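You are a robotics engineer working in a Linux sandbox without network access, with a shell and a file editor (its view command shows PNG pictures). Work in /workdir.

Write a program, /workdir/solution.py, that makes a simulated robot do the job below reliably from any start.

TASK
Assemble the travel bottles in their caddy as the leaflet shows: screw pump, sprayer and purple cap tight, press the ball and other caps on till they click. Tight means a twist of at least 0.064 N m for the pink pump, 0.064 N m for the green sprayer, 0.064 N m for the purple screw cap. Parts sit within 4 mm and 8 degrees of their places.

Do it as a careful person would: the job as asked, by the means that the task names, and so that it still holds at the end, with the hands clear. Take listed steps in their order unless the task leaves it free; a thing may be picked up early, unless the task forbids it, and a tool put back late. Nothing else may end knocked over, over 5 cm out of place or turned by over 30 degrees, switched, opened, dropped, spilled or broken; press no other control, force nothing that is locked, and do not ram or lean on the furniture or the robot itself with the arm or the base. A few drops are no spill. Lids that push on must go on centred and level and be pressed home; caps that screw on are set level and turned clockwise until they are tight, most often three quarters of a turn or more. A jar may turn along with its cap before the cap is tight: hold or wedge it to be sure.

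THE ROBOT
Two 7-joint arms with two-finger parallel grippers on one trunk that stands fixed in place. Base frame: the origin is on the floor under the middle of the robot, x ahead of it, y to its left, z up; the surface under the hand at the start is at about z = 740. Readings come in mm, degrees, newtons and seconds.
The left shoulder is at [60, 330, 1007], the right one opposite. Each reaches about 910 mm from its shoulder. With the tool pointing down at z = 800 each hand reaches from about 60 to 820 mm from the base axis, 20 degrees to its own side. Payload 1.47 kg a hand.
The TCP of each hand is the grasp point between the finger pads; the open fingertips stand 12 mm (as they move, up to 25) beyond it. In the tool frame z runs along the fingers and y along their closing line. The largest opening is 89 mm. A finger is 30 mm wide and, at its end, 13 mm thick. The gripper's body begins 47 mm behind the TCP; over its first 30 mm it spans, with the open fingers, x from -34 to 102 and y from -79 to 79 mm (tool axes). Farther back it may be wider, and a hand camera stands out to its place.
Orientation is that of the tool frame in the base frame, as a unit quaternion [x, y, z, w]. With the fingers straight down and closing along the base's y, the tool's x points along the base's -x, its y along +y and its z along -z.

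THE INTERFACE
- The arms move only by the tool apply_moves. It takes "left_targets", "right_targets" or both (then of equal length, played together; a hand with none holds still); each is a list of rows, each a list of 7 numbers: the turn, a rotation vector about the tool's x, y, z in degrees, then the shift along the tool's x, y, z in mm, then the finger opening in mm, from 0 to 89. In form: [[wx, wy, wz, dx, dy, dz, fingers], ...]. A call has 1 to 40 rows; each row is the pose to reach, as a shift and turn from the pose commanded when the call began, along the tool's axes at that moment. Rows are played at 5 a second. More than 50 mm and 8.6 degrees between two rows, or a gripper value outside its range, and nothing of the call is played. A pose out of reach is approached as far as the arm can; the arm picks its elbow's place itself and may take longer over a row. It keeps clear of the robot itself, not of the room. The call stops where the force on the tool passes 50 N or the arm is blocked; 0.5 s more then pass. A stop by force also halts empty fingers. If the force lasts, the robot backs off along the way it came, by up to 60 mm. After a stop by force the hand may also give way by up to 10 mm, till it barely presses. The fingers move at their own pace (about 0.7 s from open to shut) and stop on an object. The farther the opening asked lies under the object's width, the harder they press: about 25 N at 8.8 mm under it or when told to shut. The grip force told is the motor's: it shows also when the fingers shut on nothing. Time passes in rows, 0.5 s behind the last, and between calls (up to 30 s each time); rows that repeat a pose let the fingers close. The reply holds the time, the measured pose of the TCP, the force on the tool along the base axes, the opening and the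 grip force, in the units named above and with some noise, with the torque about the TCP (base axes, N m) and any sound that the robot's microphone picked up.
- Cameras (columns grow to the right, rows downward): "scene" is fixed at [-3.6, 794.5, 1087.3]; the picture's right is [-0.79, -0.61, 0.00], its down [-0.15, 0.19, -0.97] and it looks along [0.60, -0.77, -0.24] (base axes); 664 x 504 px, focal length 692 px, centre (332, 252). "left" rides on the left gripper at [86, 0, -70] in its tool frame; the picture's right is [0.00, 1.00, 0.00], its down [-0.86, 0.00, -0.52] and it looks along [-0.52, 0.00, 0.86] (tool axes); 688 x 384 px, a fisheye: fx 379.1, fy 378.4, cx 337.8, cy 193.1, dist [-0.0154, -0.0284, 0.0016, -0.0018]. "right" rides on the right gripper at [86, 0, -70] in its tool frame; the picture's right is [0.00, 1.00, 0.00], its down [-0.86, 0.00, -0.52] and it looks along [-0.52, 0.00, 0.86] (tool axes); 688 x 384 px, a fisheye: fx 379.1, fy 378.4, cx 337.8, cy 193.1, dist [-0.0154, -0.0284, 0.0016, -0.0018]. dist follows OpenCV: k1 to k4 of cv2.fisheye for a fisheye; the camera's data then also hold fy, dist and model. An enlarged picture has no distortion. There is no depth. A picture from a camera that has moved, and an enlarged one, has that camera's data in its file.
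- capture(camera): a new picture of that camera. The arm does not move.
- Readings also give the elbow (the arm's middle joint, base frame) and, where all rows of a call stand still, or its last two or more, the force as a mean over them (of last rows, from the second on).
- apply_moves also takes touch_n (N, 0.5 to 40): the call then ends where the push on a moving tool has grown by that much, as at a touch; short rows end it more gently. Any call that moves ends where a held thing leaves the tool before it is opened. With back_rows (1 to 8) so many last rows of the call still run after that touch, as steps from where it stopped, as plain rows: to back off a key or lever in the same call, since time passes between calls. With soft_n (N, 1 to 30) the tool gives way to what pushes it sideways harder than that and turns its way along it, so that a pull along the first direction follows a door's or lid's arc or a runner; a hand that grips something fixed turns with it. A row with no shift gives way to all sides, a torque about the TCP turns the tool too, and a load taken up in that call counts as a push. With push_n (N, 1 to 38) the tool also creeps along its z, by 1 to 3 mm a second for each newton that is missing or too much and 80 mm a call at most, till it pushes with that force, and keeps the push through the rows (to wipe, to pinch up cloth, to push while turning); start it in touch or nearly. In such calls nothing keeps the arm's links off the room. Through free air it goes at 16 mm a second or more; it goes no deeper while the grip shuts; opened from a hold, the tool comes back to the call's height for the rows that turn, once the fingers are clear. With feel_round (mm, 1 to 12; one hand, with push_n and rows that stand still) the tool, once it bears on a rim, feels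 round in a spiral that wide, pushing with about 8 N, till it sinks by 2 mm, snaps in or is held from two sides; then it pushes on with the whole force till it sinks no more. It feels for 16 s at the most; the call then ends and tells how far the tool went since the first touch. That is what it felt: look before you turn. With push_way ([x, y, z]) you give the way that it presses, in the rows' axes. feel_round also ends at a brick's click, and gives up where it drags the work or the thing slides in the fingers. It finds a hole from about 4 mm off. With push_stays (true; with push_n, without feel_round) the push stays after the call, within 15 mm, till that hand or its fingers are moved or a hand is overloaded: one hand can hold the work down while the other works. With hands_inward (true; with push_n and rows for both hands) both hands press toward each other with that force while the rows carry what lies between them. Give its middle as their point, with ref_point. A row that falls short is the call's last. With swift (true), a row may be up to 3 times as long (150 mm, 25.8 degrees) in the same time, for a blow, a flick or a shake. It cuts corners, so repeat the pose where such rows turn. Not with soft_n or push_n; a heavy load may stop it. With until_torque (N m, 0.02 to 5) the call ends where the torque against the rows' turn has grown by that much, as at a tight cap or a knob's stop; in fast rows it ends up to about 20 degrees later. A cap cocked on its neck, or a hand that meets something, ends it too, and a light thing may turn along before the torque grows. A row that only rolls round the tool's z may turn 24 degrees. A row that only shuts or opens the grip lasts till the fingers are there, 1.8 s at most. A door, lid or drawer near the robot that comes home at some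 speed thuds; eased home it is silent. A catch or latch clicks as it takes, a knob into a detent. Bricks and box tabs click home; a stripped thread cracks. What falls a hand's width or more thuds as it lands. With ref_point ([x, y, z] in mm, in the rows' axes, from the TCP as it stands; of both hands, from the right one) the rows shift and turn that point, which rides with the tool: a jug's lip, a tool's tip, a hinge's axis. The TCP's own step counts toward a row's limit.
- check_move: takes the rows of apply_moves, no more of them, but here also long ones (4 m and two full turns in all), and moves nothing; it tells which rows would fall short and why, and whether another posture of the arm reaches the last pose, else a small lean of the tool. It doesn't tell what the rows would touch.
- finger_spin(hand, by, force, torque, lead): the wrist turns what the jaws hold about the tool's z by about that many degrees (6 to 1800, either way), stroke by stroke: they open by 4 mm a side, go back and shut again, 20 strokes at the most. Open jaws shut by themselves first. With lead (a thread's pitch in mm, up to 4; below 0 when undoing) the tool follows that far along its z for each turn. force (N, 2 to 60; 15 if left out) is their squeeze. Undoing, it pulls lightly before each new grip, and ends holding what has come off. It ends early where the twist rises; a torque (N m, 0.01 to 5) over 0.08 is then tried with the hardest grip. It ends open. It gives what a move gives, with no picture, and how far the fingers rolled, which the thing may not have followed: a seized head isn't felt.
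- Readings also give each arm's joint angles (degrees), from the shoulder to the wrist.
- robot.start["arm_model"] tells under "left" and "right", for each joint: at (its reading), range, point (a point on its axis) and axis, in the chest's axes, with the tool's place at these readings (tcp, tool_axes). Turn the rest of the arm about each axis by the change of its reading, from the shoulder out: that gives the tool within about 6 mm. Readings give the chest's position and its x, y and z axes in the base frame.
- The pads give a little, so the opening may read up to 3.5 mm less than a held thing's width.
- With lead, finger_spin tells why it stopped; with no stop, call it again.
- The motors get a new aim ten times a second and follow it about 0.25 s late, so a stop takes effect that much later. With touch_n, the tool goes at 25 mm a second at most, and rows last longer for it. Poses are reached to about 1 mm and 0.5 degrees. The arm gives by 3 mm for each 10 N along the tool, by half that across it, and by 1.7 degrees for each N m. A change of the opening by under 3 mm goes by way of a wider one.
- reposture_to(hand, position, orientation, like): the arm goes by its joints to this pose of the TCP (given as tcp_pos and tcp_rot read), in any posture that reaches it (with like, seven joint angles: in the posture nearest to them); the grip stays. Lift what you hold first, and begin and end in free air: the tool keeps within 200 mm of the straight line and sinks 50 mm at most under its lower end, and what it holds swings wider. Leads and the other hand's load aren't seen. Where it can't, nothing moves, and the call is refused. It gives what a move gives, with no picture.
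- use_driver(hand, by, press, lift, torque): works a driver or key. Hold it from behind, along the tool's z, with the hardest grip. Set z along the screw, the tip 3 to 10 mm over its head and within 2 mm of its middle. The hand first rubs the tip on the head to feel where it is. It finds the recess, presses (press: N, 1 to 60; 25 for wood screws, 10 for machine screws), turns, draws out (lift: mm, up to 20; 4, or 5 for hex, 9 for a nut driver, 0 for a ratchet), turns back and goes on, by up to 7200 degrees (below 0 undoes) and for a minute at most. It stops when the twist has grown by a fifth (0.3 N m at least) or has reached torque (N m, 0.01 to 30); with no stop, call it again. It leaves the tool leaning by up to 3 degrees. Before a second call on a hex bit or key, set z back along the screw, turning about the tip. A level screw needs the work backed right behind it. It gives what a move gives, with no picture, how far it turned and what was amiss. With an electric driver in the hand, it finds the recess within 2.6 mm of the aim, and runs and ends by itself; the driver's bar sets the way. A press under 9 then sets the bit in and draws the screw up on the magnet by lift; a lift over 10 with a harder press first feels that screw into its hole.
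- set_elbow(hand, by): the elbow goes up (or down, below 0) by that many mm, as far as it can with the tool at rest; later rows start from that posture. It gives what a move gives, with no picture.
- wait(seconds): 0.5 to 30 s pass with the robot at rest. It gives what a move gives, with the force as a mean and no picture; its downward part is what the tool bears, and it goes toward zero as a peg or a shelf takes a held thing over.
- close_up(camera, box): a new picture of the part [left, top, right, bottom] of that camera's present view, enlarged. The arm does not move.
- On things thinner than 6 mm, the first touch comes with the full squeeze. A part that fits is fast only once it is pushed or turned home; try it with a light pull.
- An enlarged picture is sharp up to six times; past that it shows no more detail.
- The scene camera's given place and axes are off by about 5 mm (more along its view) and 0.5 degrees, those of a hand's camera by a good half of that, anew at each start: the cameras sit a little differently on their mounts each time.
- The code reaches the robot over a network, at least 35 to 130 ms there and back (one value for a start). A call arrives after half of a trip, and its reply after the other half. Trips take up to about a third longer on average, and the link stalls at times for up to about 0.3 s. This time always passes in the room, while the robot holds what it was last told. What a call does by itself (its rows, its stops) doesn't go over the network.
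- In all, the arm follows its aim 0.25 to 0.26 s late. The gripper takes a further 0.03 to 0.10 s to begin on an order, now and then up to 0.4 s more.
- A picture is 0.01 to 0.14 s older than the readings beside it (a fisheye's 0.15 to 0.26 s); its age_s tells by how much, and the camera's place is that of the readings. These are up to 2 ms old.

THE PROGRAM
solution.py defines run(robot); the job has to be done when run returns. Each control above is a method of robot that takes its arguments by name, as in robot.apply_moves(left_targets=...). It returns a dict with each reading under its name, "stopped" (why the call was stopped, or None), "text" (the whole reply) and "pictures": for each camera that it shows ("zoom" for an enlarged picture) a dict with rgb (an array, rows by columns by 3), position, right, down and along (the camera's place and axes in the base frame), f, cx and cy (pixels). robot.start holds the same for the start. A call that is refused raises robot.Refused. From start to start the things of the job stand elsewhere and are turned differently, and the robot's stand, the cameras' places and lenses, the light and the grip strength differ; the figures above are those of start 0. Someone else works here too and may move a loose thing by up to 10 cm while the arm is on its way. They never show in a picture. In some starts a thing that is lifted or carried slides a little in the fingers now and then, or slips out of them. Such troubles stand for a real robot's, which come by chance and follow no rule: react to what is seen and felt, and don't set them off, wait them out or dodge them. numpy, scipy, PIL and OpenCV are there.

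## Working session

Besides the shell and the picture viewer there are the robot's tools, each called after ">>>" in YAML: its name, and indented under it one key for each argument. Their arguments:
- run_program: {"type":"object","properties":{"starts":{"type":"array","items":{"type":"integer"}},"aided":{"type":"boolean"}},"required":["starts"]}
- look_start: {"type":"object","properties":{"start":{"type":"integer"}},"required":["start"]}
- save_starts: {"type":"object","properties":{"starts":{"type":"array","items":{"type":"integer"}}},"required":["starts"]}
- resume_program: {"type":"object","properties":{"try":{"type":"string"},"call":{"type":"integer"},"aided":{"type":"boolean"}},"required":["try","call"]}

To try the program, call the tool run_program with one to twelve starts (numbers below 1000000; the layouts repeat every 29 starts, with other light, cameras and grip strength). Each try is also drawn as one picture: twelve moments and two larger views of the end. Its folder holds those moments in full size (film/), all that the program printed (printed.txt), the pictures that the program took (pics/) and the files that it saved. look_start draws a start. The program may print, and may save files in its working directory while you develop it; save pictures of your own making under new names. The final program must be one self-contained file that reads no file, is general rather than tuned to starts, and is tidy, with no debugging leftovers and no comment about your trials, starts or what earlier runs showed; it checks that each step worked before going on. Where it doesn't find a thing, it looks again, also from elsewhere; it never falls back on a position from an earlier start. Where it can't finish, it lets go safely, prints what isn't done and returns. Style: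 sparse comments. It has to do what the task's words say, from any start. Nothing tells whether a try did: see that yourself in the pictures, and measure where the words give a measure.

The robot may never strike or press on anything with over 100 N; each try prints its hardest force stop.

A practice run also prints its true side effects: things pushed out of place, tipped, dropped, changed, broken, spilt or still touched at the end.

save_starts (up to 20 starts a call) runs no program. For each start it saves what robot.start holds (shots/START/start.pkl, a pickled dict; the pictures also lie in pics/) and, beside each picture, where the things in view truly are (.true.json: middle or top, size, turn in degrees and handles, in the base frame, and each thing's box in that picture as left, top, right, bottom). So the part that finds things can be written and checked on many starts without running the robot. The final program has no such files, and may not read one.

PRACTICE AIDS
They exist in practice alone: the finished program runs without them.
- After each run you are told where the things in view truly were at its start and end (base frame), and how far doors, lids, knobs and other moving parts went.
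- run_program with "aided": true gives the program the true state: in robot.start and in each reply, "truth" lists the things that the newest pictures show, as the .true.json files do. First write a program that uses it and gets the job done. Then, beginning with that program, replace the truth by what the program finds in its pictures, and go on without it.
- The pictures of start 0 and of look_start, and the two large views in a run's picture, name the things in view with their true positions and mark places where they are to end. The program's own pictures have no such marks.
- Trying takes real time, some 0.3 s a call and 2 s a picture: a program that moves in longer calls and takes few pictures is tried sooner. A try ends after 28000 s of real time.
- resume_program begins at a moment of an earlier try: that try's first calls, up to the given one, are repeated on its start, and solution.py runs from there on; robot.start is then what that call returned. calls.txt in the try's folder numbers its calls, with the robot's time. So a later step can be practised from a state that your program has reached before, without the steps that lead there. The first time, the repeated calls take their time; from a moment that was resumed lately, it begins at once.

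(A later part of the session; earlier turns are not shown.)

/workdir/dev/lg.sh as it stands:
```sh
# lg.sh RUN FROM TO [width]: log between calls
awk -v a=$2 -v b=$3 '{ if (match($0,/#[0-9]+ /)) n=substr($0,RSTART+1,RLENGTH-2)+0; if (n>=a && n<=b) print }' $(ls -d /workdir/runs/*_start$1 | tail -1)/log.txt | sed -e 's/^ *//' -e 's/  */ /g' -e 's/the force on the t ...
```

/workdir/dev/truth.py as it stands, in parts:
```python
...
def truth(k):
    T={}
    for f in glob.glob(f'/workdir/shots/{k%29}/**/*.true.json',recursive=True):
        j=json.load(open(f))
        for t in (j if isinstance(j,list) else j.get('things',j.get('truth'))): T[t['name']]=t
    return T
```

>>> run_program:
  starts: [116,117,120,126,129]
  aided: true

```text
start 116: the program ran to its end; ended at 1145 s after 822 calls; force stops 0; side effects: none; picture: runs/021_start116/film.png
truly, at the start (base frame, mm): white bottle caddy middle [445.0, 234.0, 762.0], turned -1.0 degrees; pink travel bottle middle [592.0, 357.0, 786.0], turned -120.0 degrees; green travel bottle middle [703.0, 154.0, 759.0], turned 91.0 degrees; purple travel bottle middle [410.0, 18.0, 786.0], turned -157.0 degrees; pink pump middle [406.0, 147.0, 762.0], turned 6.0 degrees; pink bottle cap middle [410.0, 82.0, 762.0], turned 64.0 degrees; green sprayer middle [533.0, -2.0, 760.0], turned -67.0 degrees; green bottle cap middle [556.0, 135.0, 761.0], turned -71.0 degrees; white roller ball middle [604.0, 52.0, 769.0], turned -94.0 degrees; purple screw cap middle [617.0, 186.0, 763.0], turned -42.0 degrees; blue felt board middle [524.0, 142.0, 744.0], turned -94.0 degrees; wooden pump rack middle [599.0, -23.0, 780.0], turned -94.0 degrees; lilac t-shirt middle [648.0, 598.0, 788.0]; white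 washing basket middle [625.0, 590.0, 785.0], turned 180.0 degrees
truly, at the end (base frame, mm): white bottle caddy middle [468.0, 229.0, 762.0], turned -2.0 degrees; pink travel bottle middle [408.0, 232.0, 790.0], turned -148.0 degrees; green travel bottle middle [469.0, 230.0, 790.0], turned -136.0 degrees; purple travel bottle middle [528.0, 227.0, 790.0], turned -133.0 degrees; pink pump middle [408.0, 232.0, 810.0], turned 53.0 degrees; pink bottle cap middle [411.0, 83.0, 762.0], turned 64.0 degrees; green sprayer middle [469.0, 230.0, 809.0], turned 86.0 degrees; green bottle cap middle [556.0, 135.0, 761.0], turned -71.0 degrees; white roller ball middle [599.0, 55.0, 769.0], turned -93.0 degrees; purple screw cap middle [618.0, 186.0, 763.0], turned -42.0 degrees; white washing basket middle [625.0, 590.0, 785.0], turned 180.0 degrees; lilac t-shirt middle [648.0, 598.0, 788.0]; folded lilac t-shirt middle [569.0, -384.0, 769.0], turned -89.0 degrees
Setback: row 1 steps farther than a row can; nothing moved.
Setback: row 1 steps farther than a row can; nothing moved.
TROUBLE 581 the roller ball is caught
Setback: the roller ball is caught.
TROUBLE 620 the roller ball is not where it was
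Setback: the roller ball is not where it was.
TROUBLE 659 the roller ball is not where it was
Setback: the roller ball is not where it was.
TROUBLE 698 the roller ball is not where it was
Setback: the roller ball is not where it was.
TROUBLE 737 the roller ball is not where it was
Setback: the roller ball is not where it was.
TROUBLE 776 the roller ball is not where it was
Setback: the roller ball is not where it was.
TROUBLE 815 the roller ball is not where it was
Setback: the roller ball is not where it was.
Not done: roller ball, purple screw cap, green cap, pink cap.
finished 5 calls 822 sim 1145.1 cpu 189

start 117: the program ran to its end; ended at 1317 s after 1023 calls; force stops 0; side effects: none; picture: runs/021_start117/film.png
truly, at the start (base frame, mm): white bottle caddy middle [455.0, 60.0, 762.0], turned -90.0 degrees; pink travel bottle middle [447.0, 377.0, 778.0], turned -173.0 degrees; green travel bottle middle [370.0, 189.0, 786.0], turned -76.0 degrees; purple travel bottle middle [318.0, -24.0, 778.0], turned -149.0 degrees; pink pump middle [486.0, -220.0, 761.0], turned -170.0 degrees; pink bottle cap middle [359.0, 130.0, 762.0], turned -20.0 degrees; green sprayer middle [558.0, 117.0, 761.0], turned -2.0 degrees; green bottle cap middle [581.0, 172.0, 761.0], turned 60.0 degrees; white roller ball middle [570.0, -25.0, 769.0], turned -90.0 degrees; purple screw cap middle [618.0, 26.0, 763.0], turned 155.0 degrees; lilac t-shirt middle [597.0, 548.0, 788.0]; wooden pump rack middle [570.0, -100.0, 780.0], turned -90.0 degrees; white washing basket middle [575.0, 540.0, 785.0], turned -180.0 degrees; blue felt board middle [485.0, 60.0, 744.0], turned -90.0 degrees; folded lilac t-shirt middle [519.0, -434.0, 769.0], turned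 -89.0 degrees; folded lilac t-shirt middle [536.0, -429.0, 749.0], turned -91.0 degrees
truly, at the end (base frame, mm): white bottle caddy middle [464.0, 62.0, 762.0], turned -90.0 degrees; pink travel bottle middle [464.0, 122.0, 790.0], turned 98.0 degrees; green travel bottle middle [465.0, 61.0, 790.0], turned -100.0 degrees; purple travel bottle middle [465.0, 2.0, 790.0], turned -140.0 degrees; pink pump middle [464.0, 122.0, 810.0], turned -44.0 degrees; pink bottle cap middle [464.0, 122.0, 847.0], turned -14.0 degrees; green sprayer middle [465.0, 61.0, 809.0], turned -165.0 degrees; green bottle cap middle [465.0, 61.0, 846.0], turned 55.0 degrees; purple screw cap middle [465.0, 2.0, 832.0], turned 141.0 degrees; folded lilac t-shirt middle [519.0, -434.0, 769.0], turned -89.0 degrees; lilac t-shirt middle [597.0, 548.0, 788.0]; white washing basket middle [575.0, 540.0, 785.0], turned -180.0 degrees; folded lilac t-shirt middle [536.0, -429.0, 749.0], turned -91.0 degrees
Setback: row 1 steps farther than a row can; nothing moved.
Setback: row 1 steps farther than a row can; nothing moved.
Setback: row 1 steps farther than a row can; nothing moved.
Setback: row 1 steps farther than a row can; nothing moved.
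Setback: row 1 steps farther than a row can; nothing moved.
Setback: row 1 steps farther than a row can; nothing moved.
Setback: row 1 steps farther than a row can; nothing moved.
All parts are in place and fast.
finished 9 calls 1023 sim 1316.7 cpu 181

start 120: the program ran to its end; ended at 283 s after 193 calls; force stops 0; side effects: pump pink is still touched; picture: runs/021_start120/film.png
truly, at the start (base frame, mm): white bottle caddy middle [508.0, 2.0, 762.0], turned -85.0 degrees; pink travel bottle middle [562.0, 248.0, 786.0], turned 48.0 degrees; green travel bottle middle [647.0, 289.0, 786.0], turned -43.0 degrees; purple travel bottle middle [695.0, 196.0, 778.0], turned 27.0 degrees; pink pump middle [388.0, 119.0, 761.0], turned -175.0 degrees; pink bottle cap middle [637.0, 135.0, 762.0], turned 126.0 degrees; green sprayer middle [425.0, 38.0, 761.0], turned -129.0 degrees; green bottle cap middle [381.0, -94.0, 761.0], turned -118.0 degrees; white roller ball middle [597.0, -17.0, 769.0], turned -92.0 degrees; purple screw cap middle [418.0, -32.0, 763.0], turned 164.0 degrees; wooden pump rack middle [595.0, -92.0, 780.0], turned -92.0 degrees; blue felt board middle [515.0, 71.0, 744.0], turned -92.0 degrees; folded lilac t-shirt middle [569.0, -434.0, 769.0], turned -89.0 degrees; folded lilac t-shirt middle [586.0, -429.0, 749.0], turned -91.0 degrees
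truly, at the end (base frame, mm): white bottle caddy middle [508.0, -1.0, 762.0], turned -85.0 degrees; pink travel bottle middle [503.0, 58.0, 790.0], turned 26.0 degrees; green travel bottle middle [508.0, -2.0, 790.0], turned -75.0 degrees; purple travel bottle middle [513.0, -62.0, 790.0], turned 28.0 degrees; pink pump middle [390.0, 121.0, 974.0], turned -177.0 degrees; pink bottle cap middle [637.0, 135.0, 762.0], turned 126.0 degrees; green sprayer middle [424.0, 43.0, 766.0], turned -133.0 degrees; green bottle cap middle [381.0, -94.0, 761.0], turned -118.0 degrees; white roller ball middle [597.0, -17.0, 769.0], turned -92.0 degrees; purple screw cap middle [418.0, -32.0, 763.0], turned 164.0 degrees; blue felt board middle [515.0, 71.0, 744.0], turned -92.0 degrees; wooden pump rack middle [595.0, -92.0, 780.0], turned -92.0 degrees; folded lilac t-shirt middle [569.0, -434.0, 769.0], turned -89.0 degrees; folded lilac t-shirt middle [586.0, -429.0, 749.0], turned -91.0 degrees
Setback: it found no way there; nothing moved.
Setback: it found no way there; nothing moved.
Setback: it found no way there; nothing moved.
Setback: it found no way there; nothing moved.
Setback: it found no way there; nothing moved.
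Setback: it found no way there; nothing moved.
Setback: it found no way there; nothing moved.
Stopped: it found no way there; nothing moved.
Not done: pink pump, green sprayer, roller ball, purple screw cap, green cap, pink cap.
finished 3 calls 193 sim 273.9 cpu 92

start 126: the program ran to its end; ended at 1717 s after 1224 calls; force stops 0; side effects: none; picture: runs/021_start126/film.png
truly, at the start (base frame, mm): white bottle caddy middle [433.0, 300.0, 762.0], turned -64.0 degrees; pink travel bottle middle [247.0, 213.0, 786.0], turned -128.0 degrees; green travel bottle middle [247.0, 6.0, 786.0], turned -143.0 degrees; purple travel bottle middle [555.0, 19.0, 778.0], turned -76.0 degrees; pink pump middle [530.0, 226.0, 757.0], turned -43.0 degrees; pink bottle cap middle [382.0, -155.0, 762.0], turned -70.0 degrees; green sprayer middle [530.0, -104.0, 761.0], turned 82.0 degrees; green bottle cap middle [218.0, -130.0, 753.0], turned -94.0 degrees; white roller ball middle [470.0, -25.0, 769.0], turned -90.0 degrees; purple screw cap middle [260.0, -205.0, 763.0], turned -171.0 degrees; wooden pump rack middle [470.0, -100.0, 780.0], turned -90.0 degrees; travel bottle leaflet middle [697.0, 89.0, 873.0], turned -87.0 degrees; lilac t-shirt middle [497.0, 548.0, 788.0]; white washing basket middle [475.0, 540.0, 785.0], turned -180.0 degrees; blue felt board middle [385.0, 60.0, 744.0], turned -90.0 degrees
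truly, at the end (base frame, mm): white bottle caddy middle [442.0, 269.0, 762.0], turned -64.0 degrees; pink travel bottle middle [415.0, 323.0, 790.0], turned -140.0 degrees; green travel bottle middle [442.0, 269.0, 790.0], turned -108.0 degrees; purple travel bottle middle [469.0, 215.0, 790.0], turned -53.0 degrees; pink pump middle [415.0, 323.0, 810.0], turned 73.0 degrees; pink bottle cap middle [415.0, 323.0, 847.0], turned -14.0 degrees; green sprayer middle [442.0, 269.0, 809.0], turned 112.0 degrees; green bottle cap middle [442.0, 269.0, 846.0], turned 77.0 degrees; purple screw cap middle [469.0, 215.0, 832.0], turned -139.0 degrees; lilac t-shirt middle [497.0, 548.0, 788.0]; white washing basket middle [475.0, 540.0, 785.0], turned -180.0 degrees; folded lilac t-shirt middle [419.0, -434.0, 769.0], turned -89.0 degrees; folded lilac t-shirt middle [436.0, -429.0, 749.0], turned -91.0 degrees
Setback: row 1 steps farther than a row can; nothing moved.
Setback: row 1 steps farther than a row can; nothing moved.
Setback: row 1 steps farther than a row can; nothing moved.
Setback: row 1 steps farther than a row can; nothing moved.
Setback: row 1 steps farther than a row can; nothing moved.
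Setback: row 1 steps farther than a row can; nothing moved.
Setback: row 1 steps farther than a row can; nothing moved.
TROUBLE 1063 the green cap met something on its way down
Setback: the green cap met something on its way down.
TROUBLE 1090 the green cap met something on its way down
Setback: the green cap met something on its way down.
All parts are in place and fast.
finished 9 calls 1224 sim 1716.7 cpu 271

start 129: the program ran to its end; ended at 322 s after 206 calls; force stops 0; side effects: pump pink is still touched; picture: runs/021_start129/film.png
truly, at the start (base frame, mm): white bottle caddy middle [368.0, 38.0, 762.0], turned -89.0 degrees; pink travel bottle middle [274.0, -121.0, 786.0], turned 165.0 degrees; green travel bottle middle [445.0, 284.0, 786.0], turned 72.0 degrees; purple travel bottle middle [298.0, 133.0, 786.0], turned -142.0 degrees; pink pump middle [438.0, 27.0, 762.0], turned 3.0 degrees; pink bottle cap middle [333.0, -154.0, 762.0], turned 141.0 degrees; green sprayer middle [348.0, -230.0, 766.0], turned 15.0 degrees; green bottle cap middle [486.0, 23.0, 761.0], turned 138.0 degrees; white roller ball middle [467.0, -73.0, 769.0], turned -95.0 degrees; purple screw cap middle [280.0, 44.0, 763.0], turned 175.0 degrees; wooden pump rack middle [460.0, -148.0, 780.0], turned -95.0 degrees; blue felt board middle [390.0, 20.0, 744.0], turned -95.0 degrees; travel bottle leaflet middle [722.0, 86.0, 873.0], turned -104.0 degrees; lilac t-shirt middle [497.0, 498.0, 788.0]; white washing basket middle [475.0, 490.0, 785.0], turned -180.0 degrees; folded lilac t-shirt middle [419.0, -484.0, 769.0], turned -89.0 degrees
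truly, at the end (base frame, mm): white bottle caddy middle [370.0, 37.0, 762.0], turned -89.0 degrees; pink travel bottle middle [369.0, 97.0, 790.0], turned -163.0 degrees; green travel bottle middle [371.0, 37.0, 790.0], turned 36.0 degrees; purple travel bottle middle [371.0, -22.0, 790.0], turned -166.0 degrees; pink pump middle [430.0, 75.0, 962.0], turned 27.0 degrees; pink bottle cap middle [333.0, -154.0, 762.0], turned 141.0 degrees; green sprayer middle [348.0, -230.0, 766.0], turned 15.0 degrees; green bottle cap middle [486.0, 23.0, 761.0], turned 138.0 degrees; white roller ball middle [467.0, -73.0, 769.0], turned -95.0 degrees; purple screw cap middle [280.0, 44.0, 763.0], turned 175.0 degrees; blue felt board middle [390.0, 20.0, 744.0], turned -95.0 degrees; wooden pump rack middle [460.0, -148.0, 780.0], turned -95.0 degrees; travel bottle leaflet middle [722.0, 86.0, 873.0], turned -104.0 degrees; lilac t-shirt middle [497.0, 498.0, 788.0]; white washing basket middle [475.0, 490.0, 785.0], turned -180.0 degrees
Setback: it found no way there; nothing moved.
Setback: it found no way there; nothing moved.
Setback: it found no way there; nothing moved.
Setback: it found no way there; nothing moved.
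Setback: it found no way there; nothing moved.
Setback: it found no way there; nothing moved.
Setback: it found no way there; nothing moved.
Stopped: it found no way there; nothing moved.
Not done: pink pump, green sprayer, roller ball, purple screw cap, green cap, pink cap.
finished 3 calls 206 sim 313.9 cpu 96
```

```bash
cd /workdir/runs; grep -h "REPOSTURE\|reposture_to REF" 021_*/log.txt | sed 's/^ *//' | cut -c1-170 | uniq -f1 | head -24; echo; grep -h -B7 "row 1 steps" 021_start116/log.txt | sed -e 's/^ *//' -e 's/  */ /g' | cut -c1-220 | head -10; cd ../dev; sh lg.sh 120 150 172 190 | grep -v "^= \|^> check_" | tail -22
```

```text
#322 REPOSTURE left t434 [ 429.5  130.7 1040.6] [-82  25 122 116 -22  79  19] [118.9, 422.9, 1283.7] []
#435 REPOSTURE left t572 [ 430.   130.2 1039.5] [-82  25 122 116 -21  79  18] [120.2, 418.9, 1286.0] []
#692 REPOSTURE right t908 [ 429.4 -130.  1040.4] [-82  25 122 116 -22  78  18] [117.9, -421.1, 1284.3] []
#779 REPOSTURE right t1015 [ 429.6 -129.2 1040.3] [-82  25 122 116 -21  78  18] [118.4, -419.2, 1283.9] []
#178 reposture_to REFUSED it found no way there; nothing moved
#492 REPOSTURE left t702 [ 430.2  130.4 1040. ] [-83  24 123 116 -21  78  18] [113.2, 419.5, 1286.4] []
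#514 REPOSTURE left t730 [ 429.8  129.8 1040. ] [-83  24 122 116 -21  78  18] [117.2, 418.8, 1286.7] []
#596 REPOSTURE left t839 [ 430.7  129.7 1039.8] [-82  25 122 116 -21  78  18] [118.7, 422.0, 1285.6] []
#748 REPOSTURE left t1037 [ 430.1  129.8 1039.7] [-60  47 116 114 -41  91  35] [199.6, 479.4, 1223.5] []
#908 REPOSTURE left t1254 [ 430.3  129.8 1039.8] [-82  25 121 116 -22  79  18] [115.5, 421.8, 1281.3] []
#952 REPOSTURE left t1311 [ 429.4  129.6 1039.8] [-82  25 122 116 -21  78  18] [117.1, 421.9, 1283.6] []
#1015 REPOSTURE left t1411 [ 429.3  130.5 1039.8] [-82  25 122 116 -21  78  18] [117.9, 422.2, 1284.1] []
#1130 REPOSTURE right t1573 [ 429.7 -129.9 1039.8] [-82  26 122 116 -22  78  19] [118.5, -422.6, 1285.0] []
#191 reposture_to REFUSED it found no way there; nothing moved

> close_on left pink pump [400.7 231.3 849.1] yaw96/lean0
#269 l 1 {'touch_n': 4.0} t386 [400.3 232.2 848.5] F [-0.7 -0.4 -0.3] Tz -0.02 w 34.5 g 0.0 j [ 10 -11 6 150 2 41 111] 
#270 l 2 t387 [399.4 231.3 848.2] F [0. 0.9 0.3] Tz 0.02 w 34.5 g 0.1 j [ 10 -11 6 150 2 41 111] 
#271 l 2 t388 [400.3 231. 848.3] F [ 0.1 0.1 -0.3] Tz 0.03 w 34.5 g 0.0 j [ 10 -11 6 150 2 41 111] 
#272 l 1 t389 [400.3 231. 848.2] F [ 0.6 -0.8 0.3] Tz 0.03 w 25.1 g 21.0 j [ 10 -11 6 150 2 41 111] 
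> stroke left [400.3 231. 848.2] 225.00 15.00
#273 l 5 {'push_n': 13.0} t390 [402.8 229.7 847.3] F [-1.7 1.4 13.1] Tz 0.04 w 25.1 g 21.0 j [ 10 -10 6 150 2 40 111] 
#274 apply_moves REFUSED row 1 steps farther than a row can; nothing moved
--
> close_on left green sprayer [467.2 231.4 846.4] yaw99/lean0
#152 l 1 t206 [513. -61.7 803.1] F [0.2 0.2 0.9] Tz 0.01 w 43.5 g 0.1 j [ 75 44 -43 94 35 56 -21] 
#153 l 3 t207 [513.5 -60.7 853.7] F [-0.4 0.4 -0.5] Tz 0.05 w 43.5 g 0.0 j [ 76 40 -45 92 31 61 -19] 
fit caddy [155] like 0.49 moved [-0.4 0. -0. ] p[506.8 -1.6 747.2] tilt 0.0 az -85 ERR[-1.2 -0.6 -0.8] truetilt 0
fit purple bottle [155] like 0.65 moved [-0.2 -0.2 -2. ] p[512.7 -61.4 749.2] tilt 1.3 az 0 ERR[-1.1 1. -2.8] truetilt 0
> fetch (pink pump,green sprayer)
> plan pink pump
> study pink pump left
> examine left pink pump 
> route left [387. 129.7 890.2] yaw-9/lean0
#157 l 9 t212 [387.1 130. 889.4] F [-0.2 0.9 0.5] Tz 0.0 w 43.5 g 0.1 j [ 92 -20 -59 141 -22 52 40] 
> route left [387. 129.7 890.2] yaw-121/lean0
#161 l 6 t215 [386.9 129.6 889.5] F [ 0.4 -0.5 0.2] Tz 0.0 w 43.5 g 0.0 j [111 -41 -74 139 -44 64 -56] 
fit pink pump [159, 163] like 0.72 moved [3. 0.9 1. ] p[390.5 125.6 761.8] tilt 93.8 az 95 ERR[-0.1 0.1 0.1] truetilt 94
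> plan pink pump
> take pink pump (4.74,240,(left,left))
> route left [388.6 148.2 832.1] yaw-85/lean59
#167 l 10 t220 [389.1 148.6 831.6] F [-0.2 0.3 -0.6] Tz 0.02 w 34.4 g 0.0 j [ 86 -78 -108 157 -49 24 -62] 
fit pink pump [169] like 0.69 moved [-0.1 1.1 -0. ] p[390.3 126.7 761.8] tilt 93.8 az 95 ERR[-0.2 1.2 0.1] truetilt 94
#170 l 1 t222 [387. 148.2 804.4] F [-1.1 0.1 0.3] Tz 0.05 w 34.4 g 0.1 j [ 89 -78 -114 156 -51 21 -65] 
> close_on left pink pump [388.5 149.3 777.1] yaw-85/lean59
#171 l 1 {'touch_n': 4.0} t224 [390.2 150.3 777.9] F [-0.1 0.5 0.4] Tz -0.01 w 34.4 g 0.0 j [ 91 -79 -119 153 -53 19 -68] 
#172 l 2 t225 [389.4 149.4 777. ] F [ 0.4 -0.5 0.4] Tz 0.03 w 34.4 g 0.1 j [ 92 -79 -119 154 -53 19 -68] 
```

```bash
cd /workdir/dev; sh lg.sh 116 568 584 190 | grep -v "^= \|^> check_" | tail -22; sh lg.sh 116 615 621 190 | grep fit;  sh lg.sh 126 1045 1064 190 | grep -v "^= \|^> check_" | tail -16
```

```text
> close_on left roller ball [602.1 52.3 792.6] yaw-27/lean0
#570 l 1 {'touch_n': 4.0} t783 [602.2 52.1 795.3] F [-0.1 0.7 0.6] Tz 0.0 w 25.0 g 0.2 j [19 38 10 92 -8 50 5] ["stopped in row 1 (left hand): the force on the tool changed by as much as was
#571 l 2 t784 [602.4 52. 795.3] F [0.3 0.4 2.4] Tz -0.05 w 25.0 g 0.7 j [19 39 10 92 -8 50 5] 
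#572 l 2 t785 [602.5 52. 795. ] F [-1. 0.9 3.9] Tz -0.09 w 25.0 g 0.4 j [19 39 10 92 -8 50 4] 
#573 l 2 t786 [602.8 52. 794.9] F [-2.1 1. 5.6] Tz -0.12 w 25.5 g 1.9 j [19 39 10 92 -7 50 4] 
#574 l 2 t787 [602.7 52. 794.8] F [-1.6 1. 6.5] Tz -0.08 w 25.5 g 1.3 j [19 39 10 92 -7 49 4] 
#575 l 2 t788 [602.7 52. 794.8] F [-1.4 0.8 6.1] Tz -0.09 w 25.5 g 1.5 j [19 39 10 92 -7 49 4] 
#576 l 1 t789 [602.4 50.4 796.6] F [-1.4 -0.4 8.4] Tz 0.0 w 15.4 g 20.9 j [19 38 10 92 -8 50 5] 
#577 l 1 t790 [602.1 50.9 796.7] F [ 1. -2.5 1.8] Tz -0.02 w 15.4 g 20.7 j [19 38 10 92 -8 50 5] 
> way_out left [ 0. 0. 55.]
#578 l 6 {'touch_n': 2.5} t791 [598.8 53.7 796.8] F [-2.5 1.6 3.6] Tz 0.01 w 15.4 g 20.8 j [19 38 10 93 -8 50 4] ["stopped in row 1 (left hand): the force on the tool changed by as much as w
#579 l 1 {'touch_n': 3.0} t792 [598.9 53.8 796.9] F [0.6 0.7 0.9] Tz -0.01 w 15.4 g 20.5 j [19 38 10 94 -8 49 4] ["stopped in row 1 (left hand): the force on the tool changed by as much as w
> release left roller ball
#580 l 1 t793 [599. 53.7 797.6] F [-0.3 0.4 0.1] Tz 0.02 w 25.2 g 0.2 j [19 38 10 93 -8 50 5] 
#581 l 3 t794 [600.1 53.9 847.3] F [0.7 0.6 0.4] Tz -0.02 w 25.2 g 0.1 j [19 33 10 91 -7 56 4] 
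!! TROUBLE the roller ball is caught
> withdraw
#582 l 1 t795 [600.2 53.9 847.2] F [-0.5 -0.2 -0.5] Tz -0.02 w 35.4 g 0.1 j [19 34 10 91 -7 56 4] 
#583 l 3 t796 [599.7 53.6 917.7] F [-0.4 -0.1 0.5] Tz 0.01 w 35.4 g 0.1 j [19 29 11 86 -6 65 4] 
#584 r 1 t798 [ 300.6 -600.5 1060. ] F [ 0.8 -0.2 0.1] Tz 0.03 w 55.0 g 0.0 j [ 45 -65 -52 119 -48 106 47] 
> survey -50.00
> route left [ 300. 600. 1060.] yaw48/lean0
fit roller ball [616, 620] like 0.22 moved [ 1.1 3.3 -5.7] p[577.5 56.9 742.2] tilt 13.0 az -56 ERR[-20.2 -0.1 -16.6] truetilt 0
fit roller ball [616, 620] like 0.17 moved [ 0.2 1.2 -0.1] p[579.1 55.9 747.5] tilt 0.0 az 3 ERR[-19.9 0.9 -11. ] truetilt 0
fit green bottle [1047, 1051] like 0.54 moved [-0.2 0.1 0. ] p[441.8 268.9 751.8] tilt 0.0 az 0 ERR[-0.2 -1.1 -0.2] truetilt 0
> bring left green cap 35.07
> route left [434.2 288.9 892.9] yaw-69/lean55
#1054 l 14 t1460 [435.3 289.3 893.3] F [-0.1 -1.7 0.1] Tz 0.01 w 24.5 g 21.1 j [ 19 -10 -39 151 64 57 -134] 
fit green cap [1056] like 0.43 moved [-0.8 -0.4 -0. ] p[442.2 269. 869.8] tilt 0.1 az 111 ERR[-0.8 0. 1.8] truetilt 180
fit green cap [1056] like 0.58 moved [-0.7 -0.7 -0.7] p[445.5 260.7 870. ] tilt 21.8 az 111 ERR[ 0.7 -3.8 1. ] truetilt 180
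> route left [429.6 253.9 902.4] yaw51/lean33
#1059 l 21 t1467 [429.7 253.2 903.1] F [ 0.8 -0.2 0.8] Tz -0.01 w 24.5 g 20.6 j [-36 -36 63 153 -1 36 76] 
fit green cap [1061] like 0.45 moved [ 0.5 -0.3 -0. ] p[442.4 268. 870.1] tilt 0.1 az -129 ERR[3.4 2. 0.1] truetilt 159
fit green cap [1061] like 0.54 moved [ 0.2 -0.3 0.5] p[444.3 270.6 859.2] tilt 16.2 az -129 ERR[ 3. 1.8 -11.4] truetilt 159
> insert left [429.6 253.9 866.8] yaw51/lean33
#1062 l 1 t1469 [429.6 253.4 902.6] F [-0.2 -0.4 -0.1] Tz 0.0 w 24.5 g 20.3 j [-36 -36 63 153 -1 36 76] 
#1063 l 1 {'touch_n': 3.0} t1470 [430. 254.5 887.9] F [0.2 0.4 1.9] Tz -0.03 w 24.5 g 20.7 j [-39 -35 66 154 -2 33 78] ["stopped in row 1 (left hand): the force on the tool changed by as muc
!! TROUBLE the green cap met something on its way down
> withdraw
#1064 l 3 t1472 [428.7 254.2 957.3] F [1.2 0.7 0. ] Tz -0.01 w 24.5 g 21.2 j [-30 -40 54 149 0 45 70] 
```

```bash
cd /workdir/dev; python3 show.py 3 400 s126 1056 1061 1088; cd ../runs; for d in 021_*; do grep -B2 "= check_load" $d/log.txt | grep -v "^--" | paste - - - | python3 -c "
import sys,re
for l in sys.stdin:
    m=re.findall(r'fit (.*?) \[(\d+)\] like (\S+) moved .*?tilt (\S+) az \S+ ERR\[(.*?)\] truetilt (\d+)',l); s=re.search(r'check_load (\S+)',l)[1]
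    if len(m)==2: print('$d'[-3:],m[0][0][:11],m[0][1],*['| %s t%s [%s]'%(x[2],x[3],' '.join(x[4].split())) for x in m],'T',m[0][5],'s',s)
"; done
```

```text
116 pink bottle 80 | 0.52 t1.1 [-0.1 -0.8 1.9] | 0.53 t2.1 [-4.7 0.5 -2.4] T 0 s 1.54
116 purple bott 121 | 0.56 t0.4 [-0.8 -0.4 0.] | 0.56 t0.9 [-0.3 -0.5 0.6] T 0 s 0.70
116 green bottl 160 | 0.50 t89.5 [0.2 -0.1 1.1] | 0.56 t86.5 [-0.1 0.1 1.6] T 89 s 0.75
116 green bottl 200 | 0.63 t0.4 [0.5 -1.3 0.7] | 0.63 t0.3 [0.7 -0.6 -3.6] T 0 s 1.06
116 pink pump 246 | 0.40 t0.8 [0.8 0.1 1.] | 0.34 t15.4 [4.4 -0.9 4.] T 2 s 0.42
116 green spray 400 | 0.72 t89.3 [1.3 -0.1 1.2] | 0.68 t88.0 [-0.7 -1.9 -3.] T 90 s 1.27
116 green spray 439 | 0.29 t0.2 [-0.5 -0.9 0.3] | 0.30 t2.7 [-3.7 -0.2 -0.2] T 1 s 0.14
117 pink bottle 65 | 0.52 t0.3 [-0.5 -0.3 -0.2] | 0.52 t1.0 [-3.2 1.2 -2.2] T 0 s 1.22
117 green bottl 111 | 0.46 t0.2 [0.2 -0.1 -0.8] | 0.45 t1.9 [-2.4 -2.7 -3.8] T 0 s 0.54
117 purple bott 155 | 0.49 t0.3 [-1.5 -0. -0.2] | 0.52 t2.4 [-4.7 2.4 -3.9] T 0 s 0.56
117 pink pump 195 | 0.37 t0.2 [1.4 0.6 -0.4] | 0.38 t3.9 [-0.8 -0.9 0.5] T 2 s 0.47
117 green spray 291 | 0.57 t90.2 [1.4 -1.8 1.2] | 0.62 t90.5 [-0.3 -0.1 0.5] T 90 s 0.97
117 green spray 335 | 0.54 t0.4 [-0.4 -1.1 0.8] | 0.36 t42.1 [6.5 -13.5 7.1] T 1 s 0.82
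117 roller ball 727 | 0.49 t0.2 [-1.1 0.4 -0.2] | 0.54 t16.4 [-1.3 0.4 -1.8] T 0 s 0.49
117 purple scre 769 | 0.39 t0.3 [0.1 -0. 0.6] | 0.43 t1.0 [-3.1 2.9 -4.8] T 0 s 0.54
117 green cap 923 | 0.23 t0.3 [-1. 0.7 -3.5] | 0.35 t12.4 [-3. 2.7 -6.9] T 0 s 8.75
117 green cap 928 | 0.27 t0.1 [-3. 2.2 -7.7] | 0.57 t17.3 [-3. 1.3 -4.3] T 12 s 8.60
117 green cap 933 | 0.57 t0.3 [-3.3 1.7 -2.9] | 0.57 t4.8 [-2.8 1.4 -2.4] T 5 s 0.61
117 pink cap 996 | 0.52 t0.2 [1. 0.3 -0.9] | 0.54 t6.0 [-0.9 -3.1 -4.9] T 0 s 0.14
120 pink bottle 63 | 0.55 t0.4 [-0.3 -0.4 -0.1] | 0.58 t2.0 [-3.7 1.7 -3.7] T 0 s 0.75
120 green bottl 103 | 0.50 t0.3 [-0.3 0.1 -0.3] | 0.53 t1.4 [-3.1 2.3 -3.1] T 0 s 0.86
120 purple bott 143 | 0.54 t0.1 [-0.9 0.6 -1.1] | 0.56 t2.3 [-3.5 2.8 -3.8] T 0 s 0.99
126 pink bottle 78 | 0.45 t0.6 [0.4 -0.2 0.2] | 0.44 t1.1 [0.5 -0.2 -0.4] T 0 s 0.18
126 green bottl 120 | 0.49 t0.3 [-0.9 -0.5 -0.4] | 0.53 t2.7 [-4.3 1.1 -3.8] T 1 s 0.51
126 purple bott 167 | 0.50 t0.4 [-1.1 -0.6 -0.4] | 0.49 t2.4 [-4.7 0.5 -3.2] T 0 s 0.78
126 pink pump 199 | 0.65 t90.4 [-0.4 -2.6 1.5] | 0.62 t89.4 [-0.3 4.6 -2.4] T 90 s 0.74
126 pink pump 233 | 0.65 t89.9 [-0.6 -1.7 1.2] | 0.49 t43.5 [0.2 14.6 -13.3] T 89 s 0.42
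126 pink pump 270 | 0.31 t0.3 [0.2 0.7 0.2] | 0.32 t12.9 [-6.3 -2.7 2.] T 3 s 0.20
126 green spray 459 | 0.67 t89.8 [-1.1 1.1 -1.4] | 0.69 t86.8 [-1.1 5.1 -6.1] T 90 s 0.45
126 green spray 497 | 0.29 t0.5 [-0.6 -0.1 -1.3] | 0.46 t0.3 [-0.8 -0. 0.4] T 1 s 2.45
126 roller ball 601 | 0.52 t0.1 [-1.7 -0.4 -0.9] | 0.57 t18.1 [2. -1.5 2.3] T 1 s 0.36
126 purple scre 642 | 0.42 t0.2 [0.6 -1.1 -0.1] | 0.46 t5.9 [1. -1.4 0.3] T 0 s 0.57
126 pink cap 977 | 0.57 t0.3 [-0.3 -0.4 -0.4] | 0.57 t2.6 [-3.8 -0.3 -3.8] T 0 s 0.59
126 green cap 1020 | 0.65 t90.5 [-0.1 1.3 0.2] | 0.67 t91.7 [2.4 3.7 -3.9] T 90 s 0.64
126 green cap 1056 | 0.43 t0.1 [-0.8 0. 1.8] | 0.58 t21.8 [0.7 -3.8 1.] T 180 s 10.85
126 green cap 1061 | 0.45 t0.1 [3.4 2. 0.1] | 0.54 t16.2 [3. 1.8 -11.4] T 159 s 0.32
126 green cap 1078 | 0.46 t0.1 [3.3 2.4 0.1] | 0.59 t10.7 [3.5 2.5 -4.3] T 158 s 7.21
126 green cap 1083 | 0.36 t0.3 [2.7 1.1 -6.] | 0.53 t25.2 [-0.1 -1.1 -6.] T 148 s 11.04
126 green cap 1088 | 0.66 t0.4 [0.1 -2.2 -4.8] | 0.68 t1.9 [-0. -1.9 -1.1] T 173 s 0.43
126 green cap 1097 | 0.64 t0.2 [-1. -1.6 -4.9] | 0.67 t4.6 [-1.1 -1.5 0.4] T 172 s 0.22
126 green cap 1157 | 0.50 t90.1 [0.6 -0.5 1.5] | 0.55 t90.7 [0.5 -0.3 -2.4] T 94 s 0.49
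126 green cap 1193 | 0.44 t0.1 [-0.4 1.2 -0.] | 0.50 t11.3 [-2.9 4.1 0.6] T 0 s 0.17
129 pink bottle 63 | 0.51 t0.5 [-1. -0.6 -0.4] | 0.51 t2.2 [-4.2 1.9 -3.7] T 0 s 0.72
129 green bottl 105 | 0.46 t0.5 [-0.1 -0.4 -0.1] | 0.50 t1.6 [-2.8 2.4 -3.5] T 0 s 0.80
129 purple bott 150 | 0.45 t0.3 [0.3 -0.9 -1.] | 0.44 t2.0 [-2.4 -3.6 -4.] T 0 s 0.69
```

View /workdir/dev/v.png

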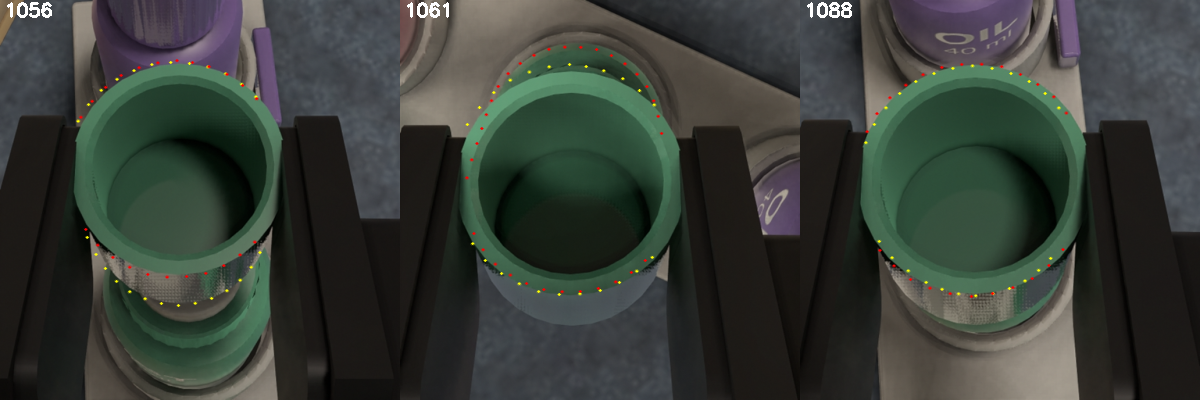

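```bash
cd /workdir/dev; sh lg.sh 126 995 1018 170 | grep "fit\|route\|take"; grep "found green cap" ../runs/021_start126/log.txt | cut -c1-100;  python3 show.py 4 300 s126 $(sh lg.sh 126 995 1018 170 | grep -o "cap \[[0-9, ]*\]" | tr -d 'cap[],' | tr ' ' '\n' | sort -un) s117 923
```

```text
fit green cap [995, 999] like 0.41 moved [ 0.8 -0.5 1.9] p[ 230.8 -131.7 753. ] tilt 84.1 az 174 ERR[-0. -0.3 1.3] truetilt 90
fit green cap [995, 999] like 0.36 moved [ 0.3 -0.3 0.4] p[ 231.2 -132.3 752.7] tilt 90.0 az 172 ERR[ 0.3 -0.6 -0.3] truetilt 90
> route right [ 300. -600. 1060.] yaw-48/lean0
> take green cap (0.78,840,(left,left))
> route left [ 221.5 -131. 825.1] yaw-8/lean0
fit green cap [1008] like 0.55 moved [-0.9 -0.6 -0. ] p[ 230.3 -132.2 752.7] tilt 90.0 az 176 ERR[-0.6 -1.2 -0.3] truetilt 90
= take left cpu 0.3
> route left [282.8 -21.7 821.8] yaw-135/lean0
fit green cap [1020] like 0.65 moved [0.1 0.1 0.1] p[275.7 -29.9 804.3] tilt 90.5 az 45 ERR[-0.1 1.3 0.2] truetilt 90
fit green cap [1020] like 0.67 moved [-0.3 -0.4 0. ] p[278.2 -27.5 800.5] tilt 91.7 az 45 ERR[ 2.4 3.7 -3.9] truetilt 90
     found green cap p[ 230.3 -130.6  752.4] tilt 90.0 az 176 ERR[-0.7  0.3 -0.6] truetilt 90
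     found green cap p[ 230.  -131.2  752.3] tilt 90.0 az 175 ERR[-1.  -0.1 -0.7] truetilt 90
     found green cap p[ 230.4 -131.   752.3] tilt 90.0 az 174 ERR[-0.6  0.3 -0.7] truetilt 90
     found green cap p[ 230.2 -131.   752.3] tilt 90.0 az 175 ERR[-0.7  0.2 -0.7] truetilt 90
     found green cap p[ 230.2 -130.6  752.3] tilt 90.0 az 175 ERR[-0.8  0.4 -0.7] truetilt 90
     found green cap p[ 230.5 -131.   752.3] tilt 90.0 az 174 ERR[-0.4  0.3 -0.7] truetilt 90
     found green cap p[ 230.3 -131.3  752.4] tilt 90.0 az 174 ERR[-0.6  0.  -0.6] truetilt 90
     found green cap p[ 230.1 -131.   752.3] tilt 90.0 az 175 ERR[-0.9  0.2 -0.7] truetilt 90
     found green cap p[285.2 -77.9 776.1] tilt 175.9 az 118 ERR[-0.2 -0.   2.1] truetilt 180
```

View /workdir/dev/v.png

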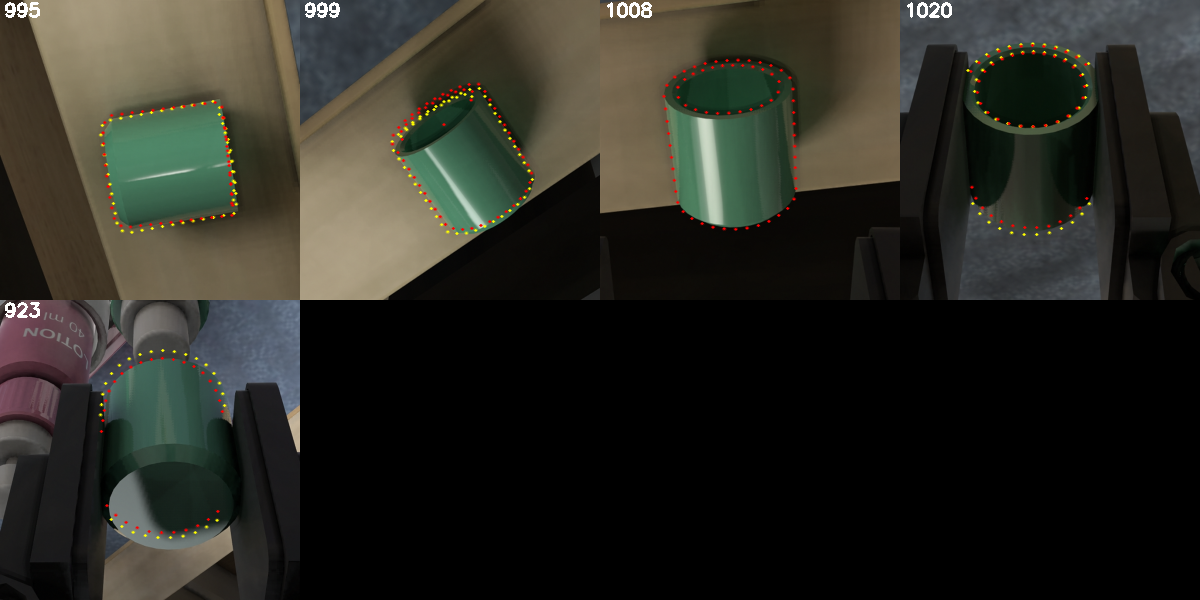

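```bash
cd /workdir/dev; sh lg.sh 126 1021 1046 170 | grep "fit\|route\|take\|push";  python3 show.py 4 300 s126 $(sh lg.sh 126 1021 1046 170 | grep -o "cap \[[0-9, ]*\]" | tr -d 'cap[],' | tr ' ' '\n' | sort -un)
```

```text
#1022 l 14 {'push_n': 2.5} t1421 [282. -21.8 778.2] F [-0.5 0.5 2.8] Tz 0.01 w 24.9 g 21.1 j [-14 33 70 137 -49 43 -42] 
> route left [268.5 11.2 886. ] yaw-147/lean15
> route left [286.9 -17. 890.4] yaw-79/lean0
fit green cap [1028, 1032] like 0.63 moved [-1.6 0.2 0.1] p[273.3 -28.6 760.6] tilt 90.2 az 45 ERR[-0.5 0.5 -0.5] truetilt 90
fit green cap [1028, 1032] like 0.63 moved [-0.3 -0.3 0.2] p[291.4 -10.7 760.5] tilt 90.0 az -135 ERR[-0.8 0.2 -0.5] truetilt 90
> take green cap (6.24,596,(left,left))
> route left [274.4 -27.6 835.9] yaw-135/lean35
fit green cap [1038] like 0.67 moved [-0.2 -0.3 -0. ] p[291.2 -11. 760.5] tilt 90.0 az -135 ERR[-1. -0.1 -0.5] truetilt 90
= take left cpu 0.2
> route left [488.4 309.7 978.6] yaw-77/lean0
> route left [379.2 271.3 978.6] yaw58/lean0
```

View /workdir/dev/v.png

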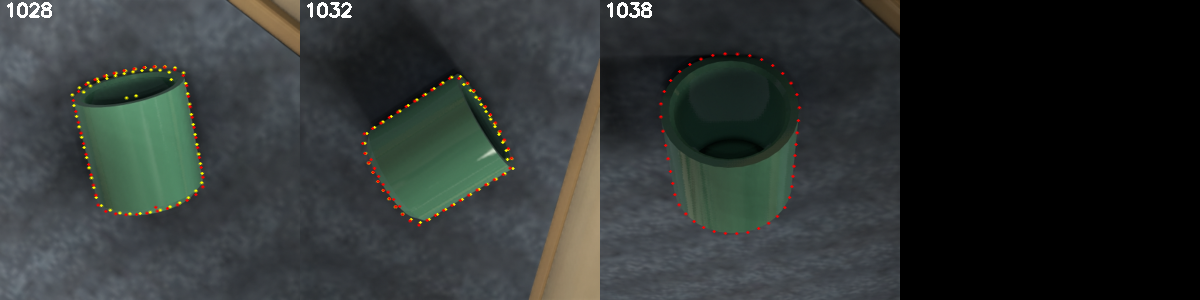

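```bash
cd /workdir/dev; cat ex.py truth.py build.py x_survey.py; python3 - <<'E'
exec(open('/workdir/dev/ex.py').read())
for k in range(29):
    T=truth(k); o=[(n,t['tilt']) for n,t in T.items() if 'cap' in n and t['tilt']>5]
    if o: print(k,o)
E
```

```text
import sys,time,glob
for f in sorted(glob.glob('/workdir/dev/p[1-9]_*.py')): exec(compile(open(f).read(),f,'exec'))
exec(open('/workdir/dev/fake.py').read())
np.set_printoptions(precision=2,suppress=True,linewidth=200)
def draw(v,things,scale=1,others=(),crop=None,size=None):
    im=cv2.resize(v.rgb[...,::-1],None,fx=scale,fy=scale,interpolation=cv2.INTER_CUBIC)
    for t in things:
        P,N,C=t.outline(v,others)
        for u in v.project(P): cv2.circle(im,tuple((((u+.5)*scale-.5)*16).astype(int).tolist()),14,(0,0,255) if 'pink' not in t.name else (0,255,255),-1,cv2.LINE_AA,4)
    if crop is not None:
        c=((v.project(crop[0])+.5)*scale); h=int(crop[1]/v.pixel_size(crop[0])*scale)
        im=cv2.getRectSubPix(im,(2*h,2*h),(float(c[0]),float(c[1])))
        if size: im=cv2.resize(im,(size,size),interpolation=cv2.INTER_AREA if 2*h>size else cv2.INTER_CUBIC)
    return im
def prep(run):
    V,arms=views(View,run); T={}
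    for v in V: T.update(v.truth)
    S=[v for v in V if v.tag in('survey','start')]
    for a in arms.values(): a.cast=colour_cast([v for v in S if v.arm is a])
    b=T['blue felt board']; board=make_board().at([*b['centre'][:2],748],turn([0,0,b['yaw']]))
    calibrate(list(arms.values()),S,board)
    for v in V: v.place()
    return V,S,arms,T,board
TN={'pink bottle':'pink travel bottle','green bottle':'green travel bottle','purple bottle':'purple travel bottle','roller ball':'white roller ball','green cap':'green bottle cap','pink cap':'pink bottle cap','caddy':'white bottle caddy','rack':'wooden pump rack','board':'blue felt board'}
def mid(t): return t.point((t.corners.min(0)+t.corners.max(0))/2) if t.name!='roller ball' else t.point([0,0,10.5])
def from_truth(part,T,views):
    t=T[TN.get(part.name,part.name)]; m=(part.corners.min(0)+part.corners.max(0))/2; best=None
    for s in((1,-1) if t['tilt']>5 else (1,)):
        a=np.cos(np.radians(t['tilt']))*UP+np.sin(np.radians(t['tilt']))*heading(np.array(t['yaw']+90.*s)); R=upright(a)
        q=part.at(np.array(t['centre'])-R@m,R); sc=fit(q,views)
        if best is None or sc>best[0]: best=sc,q
    return best
import json,glob,numpy as np
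def truth(k):
    T={}
    for f in glob.glob(f'/workdir/shots/{k%29}/**/*.true.json',recursive=True):
        j=json.load(open(f))
        for t in (j if isinstance(j,list) else j.get('things',j.get('truth'))): T[t['name']]=t
    return T
import sys,glob
s=''.join(open(f).read() for f in sorted(glob.glob('/workdir/dev/p[1-9]_*.py')))
if 'final' not in sys.argv:
    for a in sys.argv[1:]: s+='\n'+open(f'/workdir/dev/{a}.py').read()
    s+=open('/workdir/dev/devwrap.py').read()
compile(s,'solution.py','exec'); open('/workdir/solution.py','w').write(s); print(len(s.split('\n')),'lines')

def _w(self):
    self.first_survey()
Job.work = _w
Job.leave = lambda self: None
5 [('purple screw cap', 90)]
7 [('pink bottle cap', 90)]
10 [('green bottle cap', 90)]
15 [('pink bottle cap', 90)]
25 [('purple screw cap', 90)]
26 [('purple screw cap', 90)]
27 [('green bottle cap', 90)]
28 [('green bottle cap', 90), ('purple screw cap', 90)]
```

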